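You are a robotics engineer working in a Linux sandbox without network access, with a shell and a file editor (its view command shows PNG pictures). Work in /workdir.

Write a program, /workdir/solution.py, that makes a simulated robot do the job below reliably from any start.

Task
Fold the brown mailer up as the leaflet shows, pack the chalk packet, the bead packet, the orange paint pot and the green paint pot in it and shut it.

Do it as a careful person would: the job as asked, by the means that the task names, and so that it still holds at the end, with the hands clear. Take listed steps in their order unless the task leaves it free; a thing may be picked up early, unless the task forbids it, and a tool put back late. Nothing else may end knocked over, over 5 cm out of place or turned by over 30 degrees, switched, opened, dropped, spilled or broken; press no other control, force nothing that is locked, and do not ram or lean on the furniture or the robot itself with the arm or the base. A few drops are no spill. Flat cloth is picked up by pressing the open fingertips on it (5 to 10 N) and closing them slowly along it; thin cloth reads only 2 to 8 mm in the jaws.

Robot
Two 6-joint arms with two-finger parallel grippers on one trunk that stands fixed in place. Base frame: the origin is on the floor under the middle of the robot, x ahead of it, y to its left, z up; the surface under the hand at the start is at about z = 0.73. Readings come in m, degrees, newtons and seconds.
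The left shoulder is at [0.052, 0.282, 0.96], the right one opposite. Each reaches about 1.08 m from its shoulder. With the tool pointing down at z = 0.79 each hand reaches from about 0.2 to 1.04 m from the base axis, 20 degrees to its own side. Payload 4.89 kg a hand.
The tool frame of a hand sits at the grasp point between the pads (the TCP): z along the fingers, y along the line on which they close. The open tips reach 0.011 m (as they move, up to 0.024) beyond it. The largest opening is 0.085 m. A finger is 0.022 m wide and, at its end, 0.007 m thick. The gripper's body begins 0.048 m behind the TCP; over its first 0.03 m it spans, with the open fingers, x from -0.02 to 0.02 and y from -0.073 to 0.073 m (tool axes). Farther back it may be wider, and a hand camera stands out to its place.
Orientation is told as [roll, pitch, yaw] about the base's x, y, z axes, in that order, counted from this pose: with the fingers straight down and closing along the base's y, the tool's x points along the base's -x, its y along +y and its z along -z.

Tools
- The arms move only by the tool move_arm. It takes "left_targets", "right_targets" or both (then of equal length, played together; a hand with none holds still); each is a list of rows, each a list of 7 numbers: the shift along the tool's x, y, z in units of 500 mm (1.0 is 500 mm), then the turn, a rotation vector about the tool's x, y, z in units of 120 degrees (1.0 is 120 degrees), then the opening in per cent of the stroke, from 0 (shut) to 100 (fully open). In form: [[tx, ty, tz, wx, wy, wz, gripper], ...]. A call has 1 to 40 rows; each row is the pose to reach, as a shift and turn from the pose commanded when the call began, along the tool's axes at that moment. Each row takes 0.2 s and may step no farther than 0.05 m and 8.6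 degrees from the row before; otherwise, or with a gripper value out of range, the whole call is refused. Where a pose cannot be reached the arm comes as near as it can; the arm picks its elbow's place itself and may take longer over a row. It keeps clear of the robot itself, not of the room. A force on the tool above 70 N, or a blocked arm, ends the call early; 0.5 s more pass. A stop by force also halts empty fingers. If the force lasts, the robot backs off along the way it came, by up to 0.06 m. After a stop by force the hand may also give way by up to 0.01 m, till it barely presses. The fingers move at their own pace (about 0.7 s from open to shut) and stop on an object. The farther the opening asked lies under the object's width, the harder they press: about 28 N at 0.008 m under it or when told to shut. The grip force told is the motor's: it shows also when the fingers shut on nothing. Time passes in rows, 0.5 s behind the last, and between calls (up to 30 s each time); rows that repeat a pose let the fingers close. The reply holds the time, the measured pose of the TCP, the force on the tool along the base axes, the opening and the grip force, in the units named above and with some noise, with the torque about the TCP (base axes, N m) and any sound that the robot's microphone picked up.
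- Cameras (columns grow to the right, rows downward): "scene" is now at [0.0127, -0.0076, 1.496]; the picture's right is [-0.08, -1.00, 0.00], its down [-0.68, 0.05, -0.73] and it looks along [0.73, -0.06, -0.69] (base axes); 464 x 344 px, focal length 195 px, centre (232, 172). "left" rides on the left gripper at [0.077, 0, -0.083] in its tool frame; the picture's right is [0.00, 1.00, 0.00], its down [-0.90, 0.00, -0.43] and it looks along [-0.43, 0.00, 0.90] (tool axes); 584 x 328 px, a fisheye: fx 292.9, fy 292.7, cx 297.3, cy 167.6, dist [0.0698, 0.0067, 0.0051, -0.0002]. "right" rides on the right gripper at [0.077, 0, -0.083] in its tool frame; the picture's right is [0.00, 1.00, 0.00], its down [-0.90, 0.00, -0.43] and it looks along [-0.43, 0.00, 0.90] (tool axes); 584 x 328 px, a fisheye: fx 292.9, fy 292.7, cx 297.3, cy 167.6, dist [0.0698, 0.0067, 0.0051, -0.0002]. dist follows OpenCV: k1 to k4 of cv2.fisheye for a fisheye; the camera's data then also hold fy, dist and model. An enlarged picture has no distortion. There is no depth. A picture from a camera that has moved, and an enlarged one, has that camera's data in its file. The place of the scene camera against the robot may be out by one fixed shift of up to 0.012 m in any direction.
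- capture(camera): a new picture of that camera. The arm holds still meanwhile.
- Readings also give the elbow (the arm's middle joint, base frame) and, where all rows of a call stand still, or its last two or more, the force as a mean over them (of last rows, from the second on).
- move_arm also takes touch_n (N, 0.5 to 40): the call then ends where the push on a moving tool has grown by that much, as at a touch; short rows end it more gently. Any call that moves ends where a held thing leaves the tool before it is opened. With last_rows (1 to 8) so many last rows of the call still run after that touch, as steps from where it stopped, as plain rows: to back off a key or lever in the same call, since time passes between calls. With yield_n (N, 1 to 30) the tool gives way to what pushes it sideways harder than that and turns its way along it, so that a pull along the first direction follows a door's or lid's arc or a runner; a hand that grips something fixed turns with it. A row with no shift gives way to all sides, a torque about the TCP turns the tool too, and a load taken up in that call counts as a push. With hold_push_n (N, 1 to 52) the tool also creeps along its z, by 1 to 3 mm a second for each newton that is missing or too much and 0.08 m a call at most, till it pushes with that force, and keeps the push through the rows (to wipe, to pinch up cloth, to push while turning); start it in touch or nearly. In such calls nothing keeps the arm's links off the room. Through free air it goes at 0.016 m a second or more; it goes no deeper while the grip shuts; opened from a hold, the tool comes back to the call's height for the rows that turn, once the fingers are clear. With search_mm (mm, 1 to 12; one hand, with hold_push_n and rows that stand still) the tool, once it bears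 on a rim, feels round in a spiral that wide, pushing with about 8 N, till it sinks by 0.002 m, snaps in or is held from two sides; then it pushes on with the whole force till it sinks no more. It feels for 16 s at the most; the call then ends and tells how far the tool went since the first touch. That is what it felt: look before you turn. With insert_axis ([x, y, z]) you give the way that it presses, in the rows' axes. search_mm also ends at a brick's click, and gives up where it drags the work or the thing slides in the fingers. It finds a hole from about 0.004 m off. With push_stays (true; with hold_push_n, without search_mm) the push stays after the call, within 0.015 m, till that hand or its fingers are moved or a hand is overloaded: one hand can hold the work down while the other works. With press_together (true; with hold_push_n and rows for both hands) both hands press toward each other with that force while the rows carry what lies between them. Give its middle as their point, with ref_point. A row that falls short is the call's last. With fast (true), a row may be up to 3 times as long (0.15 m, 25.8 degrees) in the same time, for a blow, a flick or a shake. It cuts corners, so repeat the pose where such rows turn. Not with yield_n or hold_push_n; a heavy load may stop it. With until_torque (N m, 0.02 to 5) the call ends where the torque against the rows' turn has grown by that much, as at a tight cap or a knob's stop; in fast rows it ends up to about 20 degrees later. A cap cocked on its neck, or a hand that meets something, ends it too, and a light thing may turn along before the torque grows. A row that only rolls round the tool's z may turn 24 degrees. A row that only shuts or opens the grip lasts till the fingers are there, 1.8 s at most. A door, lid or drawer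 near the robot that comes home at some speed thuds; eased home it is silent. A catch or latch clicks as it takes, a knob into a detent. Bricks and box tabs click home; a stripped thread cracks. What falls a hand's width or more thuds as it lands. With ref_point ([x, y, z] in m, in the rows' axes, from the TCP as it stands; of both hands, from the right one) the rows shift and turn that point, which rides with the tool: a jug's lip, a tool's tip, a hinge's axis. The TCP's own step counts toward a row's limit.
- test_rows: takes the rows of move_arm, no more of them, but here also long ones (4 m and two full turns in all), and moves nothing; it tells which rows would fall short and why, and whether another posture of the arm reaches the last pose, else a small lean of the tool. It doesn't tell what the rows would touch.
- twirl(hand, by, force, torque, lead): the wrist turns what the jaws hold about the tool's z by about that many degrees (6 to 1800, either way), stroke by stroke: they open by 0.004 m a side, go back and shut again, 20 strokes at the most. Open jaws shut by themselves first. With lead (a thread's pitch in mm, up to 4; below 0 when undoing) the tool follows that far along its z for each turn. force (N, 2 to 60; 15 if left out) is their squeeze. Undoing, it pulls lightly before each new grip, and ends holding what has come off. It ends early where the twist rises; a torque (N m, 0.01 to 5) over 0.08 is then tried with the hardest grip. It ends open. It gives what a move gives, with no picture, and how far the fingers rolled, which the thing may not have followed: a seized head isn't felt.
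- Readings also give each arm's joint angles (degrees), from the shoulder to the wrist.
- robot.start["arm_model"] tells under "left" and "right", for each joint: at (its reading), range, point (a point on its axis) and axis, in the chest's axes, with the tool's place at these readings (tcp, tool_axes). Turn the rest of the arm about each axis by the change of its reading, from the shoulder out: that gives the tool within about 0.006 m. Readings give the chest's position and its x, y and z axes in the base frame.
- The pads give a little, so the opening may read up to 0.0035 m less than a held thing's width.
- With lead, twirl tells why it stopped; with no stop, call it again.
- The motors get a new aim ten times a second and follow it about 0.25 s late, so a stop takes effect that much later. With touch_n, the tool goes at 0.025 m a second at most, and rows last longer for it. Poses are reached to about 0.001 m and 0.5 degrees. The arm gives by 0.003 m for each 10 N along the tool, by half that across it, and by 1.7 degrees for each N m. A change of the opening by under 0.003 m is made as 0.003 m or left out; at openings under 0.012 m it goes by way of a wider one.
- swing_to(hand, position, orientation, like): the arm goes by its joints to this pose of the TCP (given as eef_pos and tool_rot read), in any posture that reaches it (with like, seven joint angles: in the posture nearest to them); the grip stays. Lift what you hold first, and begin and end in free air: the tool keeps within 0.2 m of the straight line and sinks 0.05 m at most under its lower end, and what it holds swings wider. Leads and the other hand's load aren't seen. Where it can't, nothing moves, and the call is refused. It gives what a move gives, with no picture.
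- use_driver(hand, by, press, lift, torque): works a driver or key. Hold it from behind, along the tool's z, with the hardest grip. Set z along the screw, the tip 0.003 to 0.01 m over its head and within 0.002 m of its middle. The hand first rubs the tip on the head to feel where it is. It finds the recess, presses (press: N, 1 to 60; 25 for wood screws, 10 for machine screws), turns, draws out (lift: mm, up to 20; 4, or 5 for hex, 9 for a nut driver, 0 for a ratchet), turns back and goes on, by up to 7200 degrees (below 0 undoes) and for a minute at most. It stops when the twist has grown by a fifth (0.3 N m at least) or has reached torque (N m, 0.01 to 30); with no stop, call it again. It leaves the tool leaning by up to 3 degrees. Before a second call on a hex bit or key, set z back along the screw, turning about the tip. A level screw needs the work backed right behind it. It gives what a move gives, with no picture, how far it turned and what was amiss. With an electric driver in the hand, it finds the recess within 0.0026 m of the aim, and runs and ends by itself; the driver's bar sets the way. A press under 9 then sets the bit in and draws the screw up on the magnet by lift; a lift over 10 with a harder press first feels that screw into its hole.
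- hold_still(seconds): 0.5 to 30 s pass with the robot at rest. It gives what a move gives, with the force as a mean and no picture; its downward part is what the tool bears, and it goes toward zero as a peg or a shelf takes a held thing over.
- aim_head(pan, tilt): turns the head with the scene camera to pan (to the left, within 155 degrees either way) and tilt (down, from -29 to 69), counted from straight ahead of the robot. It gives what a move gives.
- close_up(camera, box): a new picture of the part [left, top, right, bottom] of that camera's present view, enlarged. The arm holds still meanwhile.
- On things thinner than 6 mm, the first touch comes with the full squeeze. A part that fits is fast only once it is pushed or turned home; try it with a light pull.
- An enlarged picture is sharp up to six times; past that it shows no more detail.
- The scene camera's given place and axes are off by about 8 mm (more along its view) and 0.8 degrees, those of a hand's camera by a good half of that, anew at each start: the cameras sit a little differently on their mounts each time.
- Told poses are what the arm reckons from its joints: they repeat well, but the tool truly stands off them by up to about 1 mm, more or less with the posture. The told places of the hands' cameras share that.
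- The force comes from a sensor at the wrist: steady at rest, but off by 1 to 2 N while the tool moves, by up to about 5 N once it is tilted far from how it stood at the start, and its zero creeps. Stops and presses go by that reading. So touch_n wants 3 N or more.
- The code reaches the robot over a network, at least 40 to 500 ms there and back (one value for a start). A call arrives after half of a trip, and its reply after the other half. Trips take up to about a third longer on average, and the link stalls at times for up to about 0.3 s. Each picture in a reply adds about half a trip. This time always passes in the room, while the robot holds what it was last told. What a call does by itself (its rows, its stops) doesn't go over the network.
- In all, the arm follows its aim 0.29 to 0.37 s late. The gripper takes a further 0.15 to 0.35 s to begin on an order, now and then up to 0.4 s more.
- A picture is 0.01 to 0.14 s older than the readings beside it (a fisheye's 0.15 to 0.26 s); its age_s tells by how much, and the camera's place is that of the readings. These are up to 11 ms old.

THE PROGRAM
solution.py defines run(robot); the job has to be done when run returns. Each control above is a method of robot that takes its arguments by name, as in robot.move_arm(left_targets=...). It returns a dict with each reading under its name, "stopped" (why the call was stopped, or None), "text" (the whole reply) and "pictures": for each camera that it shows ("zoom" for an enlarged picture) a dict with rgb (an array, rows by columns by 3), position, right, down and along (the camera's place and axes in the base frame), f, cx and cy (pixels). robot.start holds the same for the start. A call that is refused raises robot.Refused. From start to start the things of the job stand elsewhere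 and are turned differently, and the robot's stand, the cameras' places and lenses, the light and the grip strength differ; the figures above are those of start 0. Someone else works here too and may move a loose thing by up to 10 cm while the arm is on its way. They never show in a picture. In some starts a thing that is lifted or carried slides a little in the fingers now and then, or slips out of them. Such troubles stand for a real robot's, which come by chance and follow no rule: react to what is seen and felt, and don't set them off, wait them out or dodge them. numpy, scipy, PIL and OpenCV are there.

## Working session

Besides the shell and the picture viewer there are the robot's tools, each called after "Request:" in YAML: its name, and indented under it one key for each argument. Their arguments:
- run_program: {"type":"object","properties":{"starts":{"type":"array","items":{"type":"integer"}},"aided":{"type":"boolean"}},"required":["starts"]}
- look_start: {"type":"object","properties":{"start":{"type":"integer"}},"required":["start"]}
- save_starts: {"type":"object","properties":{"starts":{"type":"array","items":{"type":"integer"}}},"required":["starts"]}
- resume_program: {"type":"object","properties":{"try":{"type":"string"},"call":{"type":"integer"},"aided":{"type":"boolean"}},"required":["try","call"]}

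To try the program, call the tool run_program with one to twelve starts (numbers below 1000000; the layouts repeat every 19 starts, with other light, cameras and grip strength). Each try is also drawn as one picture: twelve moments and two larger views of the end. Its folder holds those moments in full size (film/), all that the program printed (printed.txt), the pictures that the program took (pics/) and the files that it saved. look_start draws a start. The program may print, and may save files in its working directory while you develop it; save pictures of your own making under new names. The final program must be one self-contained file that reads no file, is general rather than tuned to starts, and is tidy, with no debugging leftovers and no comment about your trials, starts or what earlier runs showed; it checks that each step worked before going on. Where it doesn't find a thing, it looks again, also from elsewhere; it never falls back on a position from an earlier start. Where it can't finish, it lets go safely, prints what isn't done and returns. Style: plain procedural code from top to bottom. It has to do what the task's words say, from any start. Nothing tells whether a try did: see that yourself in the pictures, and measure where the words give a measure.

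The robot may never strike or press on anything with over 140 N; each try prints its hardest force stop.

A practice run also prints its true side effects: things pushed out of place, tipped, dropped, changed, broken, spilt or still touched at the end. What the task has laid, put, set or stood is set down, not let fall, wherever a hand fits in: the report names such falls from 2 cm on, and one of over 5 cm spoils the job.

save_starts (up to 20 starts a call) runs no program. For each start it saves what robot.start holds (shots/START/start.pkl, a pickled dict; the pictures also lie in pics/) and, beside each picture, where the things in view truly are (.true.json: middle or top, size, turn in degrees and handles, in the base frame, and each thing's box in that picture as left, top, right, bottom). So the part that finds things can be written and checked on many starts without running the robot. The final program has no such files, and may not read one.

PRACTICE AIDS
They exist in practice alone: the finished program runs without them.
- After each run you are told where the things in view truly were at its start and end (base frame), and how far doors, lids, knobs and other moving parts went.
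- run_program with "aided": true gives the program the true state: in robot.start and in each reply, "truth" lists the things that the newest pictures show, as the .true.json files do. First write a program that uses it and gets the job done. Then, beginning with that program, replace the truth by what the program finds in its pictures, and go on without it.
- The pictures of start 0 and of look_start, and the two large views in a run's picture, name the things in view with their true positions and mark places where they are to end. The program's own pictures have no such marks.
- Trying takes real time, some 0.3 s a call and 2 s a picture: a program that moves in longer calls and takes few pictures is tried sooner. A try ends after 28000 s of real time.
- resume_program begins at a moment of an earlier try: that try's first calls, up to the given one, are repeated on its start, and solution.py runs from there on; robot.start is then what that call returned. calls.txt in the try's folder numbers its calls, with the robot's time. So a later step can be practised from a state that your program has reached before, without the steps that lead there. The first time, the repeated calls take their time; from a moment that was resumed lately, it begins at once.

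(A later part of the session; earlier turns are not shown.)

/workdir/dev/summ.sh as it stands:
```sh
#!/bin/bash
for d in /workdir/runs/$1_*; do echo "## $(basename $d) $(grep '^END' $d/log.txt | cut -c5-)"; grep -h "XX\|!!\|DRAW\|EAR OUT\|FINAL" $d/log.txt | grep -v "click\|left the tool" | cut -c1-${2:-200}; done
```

```bash
cd /workdir/dev; ./summ.sh 067 300; grep -n "STEP 13" -A70 ../runs/067_start84/log.txt | cut -c1-220 | head -120
```

```text
## 067_start81 F=89 lfe=90 rfe=90 tk=88 Lid=91 B=91 rbe=90 lbe=90 RI=100 RT=78 RO=90 LI=99 LT=80 LO=90 rw=88 lw=88
## 067_start84 F=89 lfe=90 rfe=90 tk=88 Lid=91 B=91 rbe=90 lbe=90 RI=100 RT=78 RO=90 LI=99 LT=79 LO=90 lw=88 rw=88
218 570s roll_side:1117 | L(-22,85,27.2) w17.7 F(1,2,-1) | R F(-1,-2,4) lfe=90 LI=129 LO=90 LT=38 lbe=90 @-2.0,1.1,-0.5 !!stopped in row 29 (right hand): the force on the tool passed its limit at 70 N (the readings are from after the stop); the commanded pose is now the measured one 
XX FAILED pack the bead packet the bead packet is no longer where it was seen
XX FAILED pack the bead packet the bead packet is no longer where it was seen
## 067_start85 F=88 lfe=90 rfe=90 tk=88 Lid=91 B=91 lbe=90 rbe=90 RI=101 RT=79 RO=90 LI=99 LT=80 LO=90 rw=88 lw=88
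## 067_start94 F=89 lfe=90 rfe=90 tk=88 Lid=91 B=91 rbe=90 lbe=90 RI=101 RT=78 RO=90 LI=99 LT=81 LO=90 rw=88 lw=88
287:== STEP 13 pack the bead packet n=264 t=666 @-0.8,0.3,0.1
288-   PLAN lid now 0 best 0 at [750. 150.  -0.]
289-265 670s park:353<find_goods<pack:1307 | R(-329,-491,265.6) w0.0 F(0,-0,-0)   
290-   GOODS bead  scene [  21.  -310.6    3. ] 82 40 0.006 err [1.5 0.  1.4]
291-267 674s approach:338<aim_at<aim_at | R(20,-332,115.4) w64.3 F(0,-1,-1)   
292-   GOODS bead  right None err None
293-XX FAILED pack the bead packet the bead packet is no longer where it was seen
294-269 677s set_opening:345<let_go | R(19,-333,121.8) w85.3 F(-0,0,0)   
295-270 679s let_go:1419 | L(-300,370,267.8) w43.9 F(-0,-0,-0) | R(17,-354,219.5) w85.3 F(-0,0,-1)   
296-271 682s park:353<let_go | L(-301,370,268.6) w43.9 F(-1,-0,-0) | R(-330,-491,278.6) w85.3 F(-1,1,0)   
297-   LOOK 272 moved 0.5 share 0.98 box 751,150,-0.0 err @-1.2,0.3,0.0 F=93/89 B=89/89 Lid=-20/-23
298:== STEP 13 pack the bead packet n=272 t=682 @-1.2,0.3,0.0
299-   PLAN lid now 0 best 0 at [750. 150.   0.]
300-273 684s park:353<find_goods<pack:1307 | R(-331,-491,279.0) w85.3 F(-1,-0,0) @-1.2,0.3,0.0  
301-   GOODS bead  scene [  20.2 -310.9    3. ] 83 40 0.009 err [ 1.2 -0.2  1.6]
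302-275 688s approach:338<aim_at<aim_at | R(17,-332,116.3) w64.3 F(-0,-0,0)   
303-   GOODS bead  right None err None
304-XX FAILED pack the bead packet the bead packet is no longer where it was seen
305-277 691s set_opening:345<let_go | R(17,-333,122.6) w85.3 F(-0,0,-0)   
306-278 693s let_go:1419 | L(-301,370,268.6) w43.9 F(-1,-0,-1) | R(14,-354,220.5) w85.3 F(-1,1,-0)   
307-279 696s park:353<let_go | L(-301,370,268.6) w43.9 F(-1,-1,-0) | R(-332,-490,277.5) w85.3 F(0,1,-0)   
308-   LOOK 280 moved 0.2 share 0.99 box 751,150,-0.1 err @-1.1,0.3,0.1 F=93/89 B=89/89 Lid=-20/-23
309:== STEP 13 pack the bead packet n=280 t=696 @-1.1,0.3,0.1
310-   PLAN lid now 0 best 0 at [750. 150.   0.]
311-281 698s park:353<find_goods<pack:1307 | R(-331,-490,277.5) w85.3 F(0,1,-0) @-1.1,0.3,0.1  
312-   GOODS bead  scene [  20.4 -310.9    3. ] 82 40 0.009 err [ 1.2 -0.2  1.5]
313-283 703s approach:338<aim_at<aim_at | R(18,-332,116.3) w63.2 F(0,1,-1)   
314-   GOODS bead  right [  19.8 -314.4    3. ] 81 40 0.022 err [ 0.6 -3.8 -0.3]
315-   GOODS chalk right None err None
316-   GOODS orang right None err None
317-   GOODS green right [  36.2 -206.9    3. ] 42 35 0.019 err [  0.1  -1.2 -39. ]
318-285 704s pick:1249<pack:1312 | R(18,-322,46.9) w63.2 F(-0,-0,1)   
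319-286 706s pick:1250<pack:1312 | R(19,-316,18.2) w63.2 F(-0,0,0)   
320-287 709s set_opening:345<pick<pack:1312 | R(19,-315,14.3) w39.1 F(-0,-0,0)   
321-   GOODS bead  right [  21.2 -313.6    3. ] 80 40 0.015 err [ 1.  -2.9 -1.2]
322-289 714s approach:338<put_in<put_in | R(-0,-230,66.0) w39.1 F(0,1,-0) bead =[   3. -230.   67.]t0   
323-   LOOK 290 moved 0.1 share 0.99 box 751,150,-0.0 err @-1.1,0.3,0.0 F=93/89 B=89/89 Lid=-19/-23
324-291 717s approach:338<put_in<put_in | R(6,-18,45.2) w39.1 F(-1,-0,0) bead =[ 10. -18.  46.]t0 @-1.1,0.3,0.0  
325-292 720s put_in:1274<put_in<pack:1313 | R(10,-18,13.1) w39.1 F(1,1,0) bead =[ 14. -19.  14.]t0   
326-293 722s set_opening:345<put_in<put_in | R(10,-18,13.8) w44.5 F(1,0,1)   
327-294 723s put_in:1277<put_in<pack:1313 | R(3,-18,47.8) w44.5 F(-0,0,0)   
328-295 726s approach:338<put_in<put_in | R(6,17,39.8) w0.0 F(1,-1,0)   
329-296 728s put_in:1281<put_in<pack:1313 | R(11,18,8.9) w0.0 F(-0,0,0)   
330-297 730s put_in:1282<put_in<pack:1313 | R(10,-10,11.6) w0.0 F(-0,1,0) bead =[ 15. -54.  14.]t0   
331-298 732s put_in:1283<put_in<pack:1313 | R(-9,-9,99.3) w0.0 F(1,0,0)   
332-299 734s approach:338<view_from_above<pack:1314 | R(-52,-27,165.8) w0.0 F(0,1,0)   
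333-   GOODS bead  right [ 14.3 -53.9   3. ] 1 40 0.012 err [-0.6 -0.2  0.9]
334-== STEP 14 pack the orange paint pot n=300 t=734 @-1.1,0.3,0.0
335-   PLAN lid now 0 best 0 at [750. 150.  -0.]
336-301 738s park:353<find_goods<pack:1307 | R(-332,-489,267.7) w0.0 F(-0,-1,0)   
337-   GOODS orang scene [ 108.2 -216.     3. ] -1 35 0.018 err [  1.4   0.7 -82.4]
338-303 742s approach:338<aim_at<aim_at | R(88,-225,117.5) w59.2 F(-0,-1,0)   
339-   GOODS orang right [ 105.4 -218.7    3. ] 3 35 0.019 err [ -1.5  -2.  -78.3]
340-   GOODS chalk right [13.7 41.2  3. ] 50 40 0.062 err [  0.8 -12.1  48.6]
341-   GOODS bead  right None err None
342-   GOODS green right [  35.7 -207.6    3. ] 4 35 0.006 err [ -0.2  -1.9 -77.3]
343-305 744s pick:1249<pack:1312 | R(99,-222,47.9) w59.2 F(0,-0,0)   
344-306 746s pick:1250<pack:1312 | R(105,-219,18.2) w59.2 F(1,0,-0)   
345-307 749s set_opening:345<pick<pack:1312 | R(105,-220,14.6) w36.0 F(1,1,-0)   
346-   GOODS orang right None err None
347-309 751s approach:338<put_in<put_in | R(0,-231,67.1) w36.0 F(0,1,-1) orang=[   2. -231.   68.]t0   
348-   LOOK 310 moved 0.1 share 0.98 box 751,150,-0.0 err @-1.2,0.3,0.0 F=93/89 B=88/89 Lid=-19/-23
349-311 755s approach:338<put_in<put_in | R(32,-0,46.1) w36.0 F(-0,-0,0) orang=[34. -1. 47.]t0 @-1.2,0.3,0.0  
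350-312 757s put_in:1274<put_in<pack:1313 | R(34,-0,13.9) w36.0 F(0,-1,2) orang=[36.  0. 15.]t0   
351-313 759s set_opening:345<put_in<put_in | R(33,-0,12.7) w39.1 F(0,-0,-0)   
352-314 761s put_in:1277<put_in<pack:1313 | R(26,-0,46.9) w39.1 F(-0,0,0)   
353-315 762s put_in:1283<put_in<pack:1313 | R(8,0,134.6) w39.1 F(1,0,-0)   
354-316 764s approach:338<view_from_above<pack:1314 | R(-52,-28,166.1) w0.0 F(1,-1,-0)   
355-   GOODS orang right [34.6 -0.6  3. ] -3 35 0.008 err [ -1.2  -0.9 -60.4]
356-== STEP 15 pack the green paint pot n=317 t=764 @-1.2,0.3,0.0
357-   PLAN lid now 0 best 0 at [750. 150.  -0.]
358-318 768s park:353<find_goods<pack:1307 | R(-332,-489,267.2) w0.0 F(-0,-0,0)   
359-   GOODS green scene [  37.1 -205.1    3. ] -0 35 0.007 err [  1.2   0.5 -81.2]
360-320 772s approach:338<aim_at<aim_at | R(18,-215,117.1) w59.5 F(-0,0,0)   
361-   GOODS green right [  34.8 -207.1    3. ] 3 35 0.011 err [ -1.1  -1.4 -77.6]
362-   GOODS chalk right [10.  53.1  3. ] 1 40 0.022 err [-2.8 -2.3  0.1]
363-   GOODS bead  right None err None
364-   GOODS orang right [34.1 -2.2  3. ] -2 35 0.013 err [ -1.7  -2.6 -58.8]
365-322 774s pick:1249<pack:1312 | R(28,-210,48.7) w59.5 F(-0,0,-0)   
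366-323 776s pick:1250<pack:1312 | R(34,-207,19.4) w59.5 F(1,-0,0)   
367-324 779s set_opening:345<pick<pack:1312 | R(35,-207,15.5) w36.0 F(0,-0,0)   
368-   GOODS green right [  35.5 -207.3    3. ] -5 35 0.007 err [ -0.4  -1.6 -86.1]
369-326 781s approach:338<put_in<put_in | R(-0,-230,67.4) w36.0 F(1,1,-0) green=[   1. -230.   68.]t0   
370-   LOOK 327 moved 0.1 share 0.99 box 751,150,-0.0 err @-1.1,0.3,0.0 F=93/89 B=88/89 Lid=-19/-23
371-328 785s approach:338<put_in<put_in | R(-8,-0,46.4) w36.0 F(-2,0,0) green=[-6. -1. 47.]t1 @-1.1,0.3,0.0  
372-329 787s put_in:1274<put_in<pack:1313 | R(-5,0,14.1) w36.0 F(-0,-1,3) green=[-3.  0. 15.]t0   
373-330 789s set_opening:345<put_in<put_in | R(-5,0,12.4) w39.1 F(1,-1,-0)   
374-331 791s put_in:1277<put_in<pack:1313 | R(-12,0,46.5) w39.1 F(1,-1,-0)   
375-332 792s put_in:1283<put_in<pack:1313 | R(-31,0,134.7) w39.1 F(1,-1,-0)   
376-333 794s approach:338<view_from_above<pack:1314 | R(-52,-28,165.7) w0.0 F(-0,-1,0)   
377-   GOODS green right [-2.9 -0.3  3. ] -32 35 0.008 err [  0.2  -0.6 -86.5]
378-== STEP 16 crease the tuck flap n=334 t=794 @-1.1,0.3,0.0
379-335 798s park:353<crease_tuck:1323 | R(-330,-490,266.3) w0.0 F(-0,0,-0)   
```

```bash
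cd /workdir/runs/067_start84; ls pics | tail -60 | tr '\n' ' '; grep -n "^21[0-9] \|^22[0-5] " log.txt | cut -c1-260; grep PLAN log.txt
```

```text
290_zoom.json 290_zoom.png 292_right.json 292_right.png 297_right.json 297_right.png 299_zoom.json 299_zoom.png 309_right.json 309_right.png 311_zoom.json 311_zoom.png 313_right.json 313_right.png 318_zoom.json 318_zoom.png 320_zoom.json 320_zoom.png 322_right.json 322_right.png 326_zoom.json 326_zoom.png 328_zoom.json 328_zoom.png 330_right.json 330_right.png 334_right.json 334_right.png 337_zoom.json 337_zoom.png 347_right.json 347_right.png 349_zoom.json 349_zoom.png 351_right.json 351_right.png 355_right.json 355_right.png 358_zoom.json 358_zoom.png 365_right.json 365_right.png 367_zoom.json 367_zoom.png 369_right.json 369_right.png 373_right.json 373_right.png 375_zoom.json 375_zoom.png 383_right.json 383_right.png 385_zoom.json 385_zoom.png 394_zoom.json 394_zoom.png 419_zoom.json 419_zoom.png 428_zoom.json 428_zoom.png 224:210 548s scoop:946<raise_side:1098 | L(-0,162,39.1) w3.1 F(-0,3,0) | R F(4,-2,23) LI=79 LO=2   
225:211 550s press:361<raise_side:1099 | L(-1,162,35.9) w3.1 F(7,3,11) | R F(3,-3,24) LI=90 LT=1 LO=-0   
226:212 552s press:361<raise_side:1099 | L(-1,162,35.7) w2.7 F(8,3,19) | R F(3,-2,24)   
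227:213 555s raise_side:1101 | L(-1,94,107.7) w3.1 F(-4,1,3) | R F(3,-2,24) LI=6 LT=-3   
228:214 557s raise_side:1103 | L(-1,131,95.1) w3.1 F(-2,2,3) | R F(3,-3,24) LI=34 LT=1   
229:215 560s set_opening:345<raise_side:1104 | L(-1,132,98.4) w51.7 F(-0,-0,0) | R F(3,-3,24)   
230:216 561s raise_side:1105 | L(-0,151,157.6) w51.7 F(0,-0,-0) | R F(3,-2,24)   
232:217 564s approach:338<roll_side:1113 | L(-0,233,54.4) w54.4 F(-0,0,2) | R F(3,-2,24)   
233:218 570s roll_side:1117 | L(-22,85,27.2) w17.7 F(1,2,-1) | R F(-1,-2,4) lfe=90 LI=129 LO=90 LT=38 lbe=90 @-2.0,1.1,-0.5 !!stopped in row 29 (right hand): the force on the tool passed its limit at 70 N (the readings are from after the stop); the commanded p
234:219 571s roll_side:1117 | L(-22,85,26.4) w16.7 F(7,-2,2) | R(-2,-15,6.2) w0.0 F(-0,-5,27) LT=40   
235:220 572s roll_side:1117 | L(-23,85,26.2) w16.3 F(5,-2,1) | R F(-0,-5,27) LI=127 LT=43   
236:221 575s roll_side:1118 | L(-23,89,25.5) w9.5 F(3,6,2) | R F(-0,-5,27) LI=123 LT=56   
238:222 576s unpin:380<latch_side:1134 | R(-1,-15,9.9) w0.0 F(0,-0,0) LI=121 LT=59 @-3.1,-0.9,-0.5  
239:223 577s unpin:381<latch_side:1134 | R(-3,-62,109.9) w0.0 F(-0,-0,-1) @-2.1,-0.9,-0.5  
240:224 582s approach:338<latch_side:1135 | R(20,96,77.2) w0.0 F(-0,-0,-1)   
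241:225 584s press:361<latch_side:1139 | R(18,95,71.4) w0.0 F(3,-2,12) LT=60 LI=119 @-2.1,-0.9,-0.5 t1  
   PLAN walls now -166 best 27 at [810. 150.  84.]
   PLAN walls now 24 best 27 at [810. 150.  84.]
   PLAN walls now 24 best 27 at [810. 150.  84.]
   PLAN walls now 24 best 27 at [810. 150.  84.]
   PLAN walls now 24 best 27 at [810. 150.  84.]
   PLAN right now -364 best 13 at [770. 260.  -6.]
   PLAN right now 9 best 13 at [770. 260.  -6.]
   PLAN right now 10 best 13 at [770. 260.  -6.]
   PLAN left now -23 best 30 at [770. 150.  -0.]
   PLAN lid now -15 best 0 at [750. 150.  -0.]
   PLAN lid now 0 best 0 at [750. 150.  -0.]
   PLAN lid now 0 best 0 at [750. 150.  -0.]
   PLAN lid now 0 best 0 at [750. 150.   0.]
   PLAN lid now 0 best 0 at [750. 150.   0.]
   PLAN lid now 0 best 0 at [750. 150.  -0.]
   PLAN lid now 0 best 0 at [750. 150.  -0.]
   PLAN lid now 0 best 0 at [750. 150.  -0.]
```

```bash
cd /workdir/runs/067_start84; python -c "
from PIL import Image
ims=[Image.open(f'pics/{n}_right.png') for n in (313,322,330)]
W=Image.new('RGB',(584*2,328*2))
for i,m in enumerate(ims): W.paste(m,(584*(i%2),328*(i//2)))
W.save('/workdir/dev/v.png')
import numpy as np, cv2
"; grep -n "^2[0-9][0-9] .*roll_side" ../066_start75/log.txt | cut -c1-300
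```

```text
218:208 524s approach:338<roll_side:1105 | L(-1,233,54.4) w55.2 F(-2,-0,1) | R F(3,-1,26) @-0.5,-0.4,-0.6  
219:209 531s roll_side:1109 | L(-23,85,24.5) w15.1 F(2,-1,2) | R F(-0,1,4) lfe=90 LI=125 LO=90 LT=47 lbe=90 @-1.5,0.6,0.4 !!stopped in row 29 (left hand): the held thing left the tool; the commanded pose is now the measured one 
220:210 532s roll_side:1109 | L(-23,87,23.6) w15.1 F(3,-4,2) | R(-2,-15,7.8) w0.0 F(0,-2,28)   
221:211 534s roll_side:1109 | L(-23,87,23.3) w14.9 F(3,-3,2) | R F(-0,-2,28) LT=49 F=88   
222:212 536s roll_side:1110 | L(-23,88,22.4) w9.1 F(5,-2,1) | R F(-1,-2,28) LI=121 LT=58   
```

View /workdir/dev/v.png

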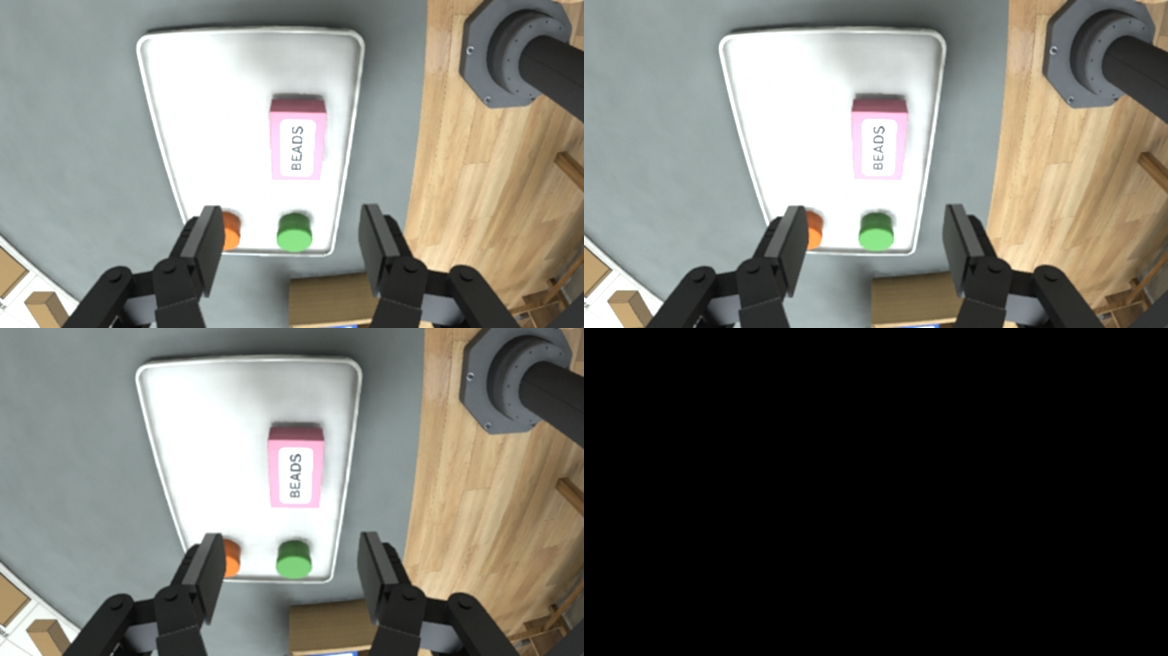

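```bash
cd /workdir/runs/067_start84; python -c "
from PIL import Image
import numpy as np, cv2
for n in (313,322,330):
    a=np.array(Image.open(f'pics/{n}_right.png').convert('RGB')).astype(np.float32)
    h=cv2.cvtColor(cv2.GaussianBlur(a,(0,0),0.7)/255,cv2.COLOR_RGB2HSV)
    for (x,y) in ((275,130),(275,170),(322,130),(319,170),(298,115),(298,104),(298,177),(230,130)):
        print(n,x,y,a[y,x],h[y,x].round(2))
"; cd /workdir; ls dev/t1*.py; head -40 dev/t12.py; head -40 dev/t11.py; ls runs | sed 's/_.*//' | uniq -c | tail -30 | tr '\n' ' '
```

```text
313 275 130 [254. 215. 252.] [3.0368e+02 1.5000e-01 1.0000e+00]
313 275 170 [255. 226. 255.] [2.9966e+02 1.1000e-01 1.0000e+00]
313 322 130 [255. 210. 245.] [3.1356e+02 1.8000e-01 1.0000e+00]
313 319 170 [253. 223. 252.] [3.0045e+02 1.1000e-01 9.9000e-01]
313 298 115 [255. 207. 243.] [3.1584e+02 1.9000e-01 1.0000e+00]
313 298 104 [120.  78.  88.] [346.4    0.35   0.47]
313 298 177 [252. 230. 252.] [2.9966e+02 8.0000e-02 9.9000e-01]
313 230 130 [254. 255. 254.] [125.7   0.    1. ]
322 275 130 [254. 222. 254.] [2.9979e+02 1.2000e-01 9.9000e-01]
322 275 170 [255. 230. 255.] [2.9988e+02 1.0000e-01 1.0000e+00]
322 322 130 [246. 209. 232.] [3.2138e+02 1.4000e-01 9.6000e-01]
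322 319 170 [255. 252. 255.] [3.0108e+02 3.0000e-02 9.9000e-01]
322 298 115 [255. 212. 247.] [3.1219e+02 1.7000e-01 1.0000e+00]
322 298 104 [123.  80.  90.] [346.61   0.35   0.48]
322 298 177 [252. 230. 252.] [3.0032e+02 8.0000e-02 9.9000e-01]
322 230 130 [255. 255. 254.] [76.77  0.    1.  ]
330 275 130 [255. 200. 233.] [3.2384e+02 2.2000e-01 1.0000e+00]
330 275 170 [254. 206. 240.] [3.171e+02 1.900e-01 1.000e+00]
330 322 130 [246. 193. 219.] [3.2994e+02 2.1000e-01 9.5000e-01]
330 319 170 [250. 214. 236.] [3.2191e+02 1.4000e-01 9.9000e-01]
330 298 115 [255. 192. 225.] [3.2943e+02 2.5000e-01 1.0000e+00]
330 298 104 [113.  74.  82.] [347.16   0.35   0.44]
330 298 177 [249. 206. 237.] [3.1618e+02 1.6000e-01 9.8000e-01]
330 230 130 [255. 254. 254.] [9.36 0.   1.  ]
dev/t1.py
dev/t10.py
dev/t11.py
dev/t12.py
from t11 import *
import os
for run in sorted(os.path.basename(r) for r in glob.glob('../runs/058_*')):
    s,d=state(run,18); S.update(s)
    for place,p in final_views(run):
        S['box'].update(place,lid=90,tuck=90); v=load(p); o=run
        for start,loose in (({},dict(lid=8)),({},dict(lid=8,front=3)),(dict(front=90),dict(lid=8)),(dict(front=90),dict(lid=8,front=2)),(dict(front=90,lid=78),dict(lid=8,front=2))):
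            S['box'].update(start); b,sh=locate_mailer([v],loose); o+=f" | {b['lid']:.1f} F{b['front']:.1f} {sh:.2f}"
        print(o)
from t7 import *
import re
def final_views(run):
    log=open(f'../runs/{run}/log.txt').read()
    L=[l for l in re.findall(r'LOOK \d+ moved \S+ share \S+ box (\S+),(\S+),(\S+) err[^\n]*\n[^\n]*\n   FINAL',log)]
    pics=sorted(glob.glob(f'../runs/{run}/pics/*left.png'))[-len(L):]
    return [(dict(x=float(a),y=float(b),yaw=float(c)),p) for (a,b,c),p in zip(L,pics)]
if __name__=='__main__':
    ims=[]
    for run in ('058_start64','058_start56'):
        s,d=state(run,18); S.update(s)
        for place,p in final_views(run)[:1]:
            S['box'].update(place,lid=90,tuck=90); v=load(p)
            b,sh=locate_mailer([v],dict(lid=8)); print(run,{k:round(b[k],1) for k in ('x','y','yaw','lid','back','front')},place,sh)
            ims.append(overlay(v,b,2)[60:656,200:1000])
    cv2.imwrite('/tmp/o.png',np.hstack(ims))
      1 038       1 039       1 040       1 041       1 042       1 043       1 044       1 045       1 046       1 047       1 048       6 049       6 050       1 051       1 052      12 053      12 054       1 055       1 056       1 057      12 058      10 059       1 060       1 061       1 062       1 063       1 064       1 065      12 066       4 067 
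```

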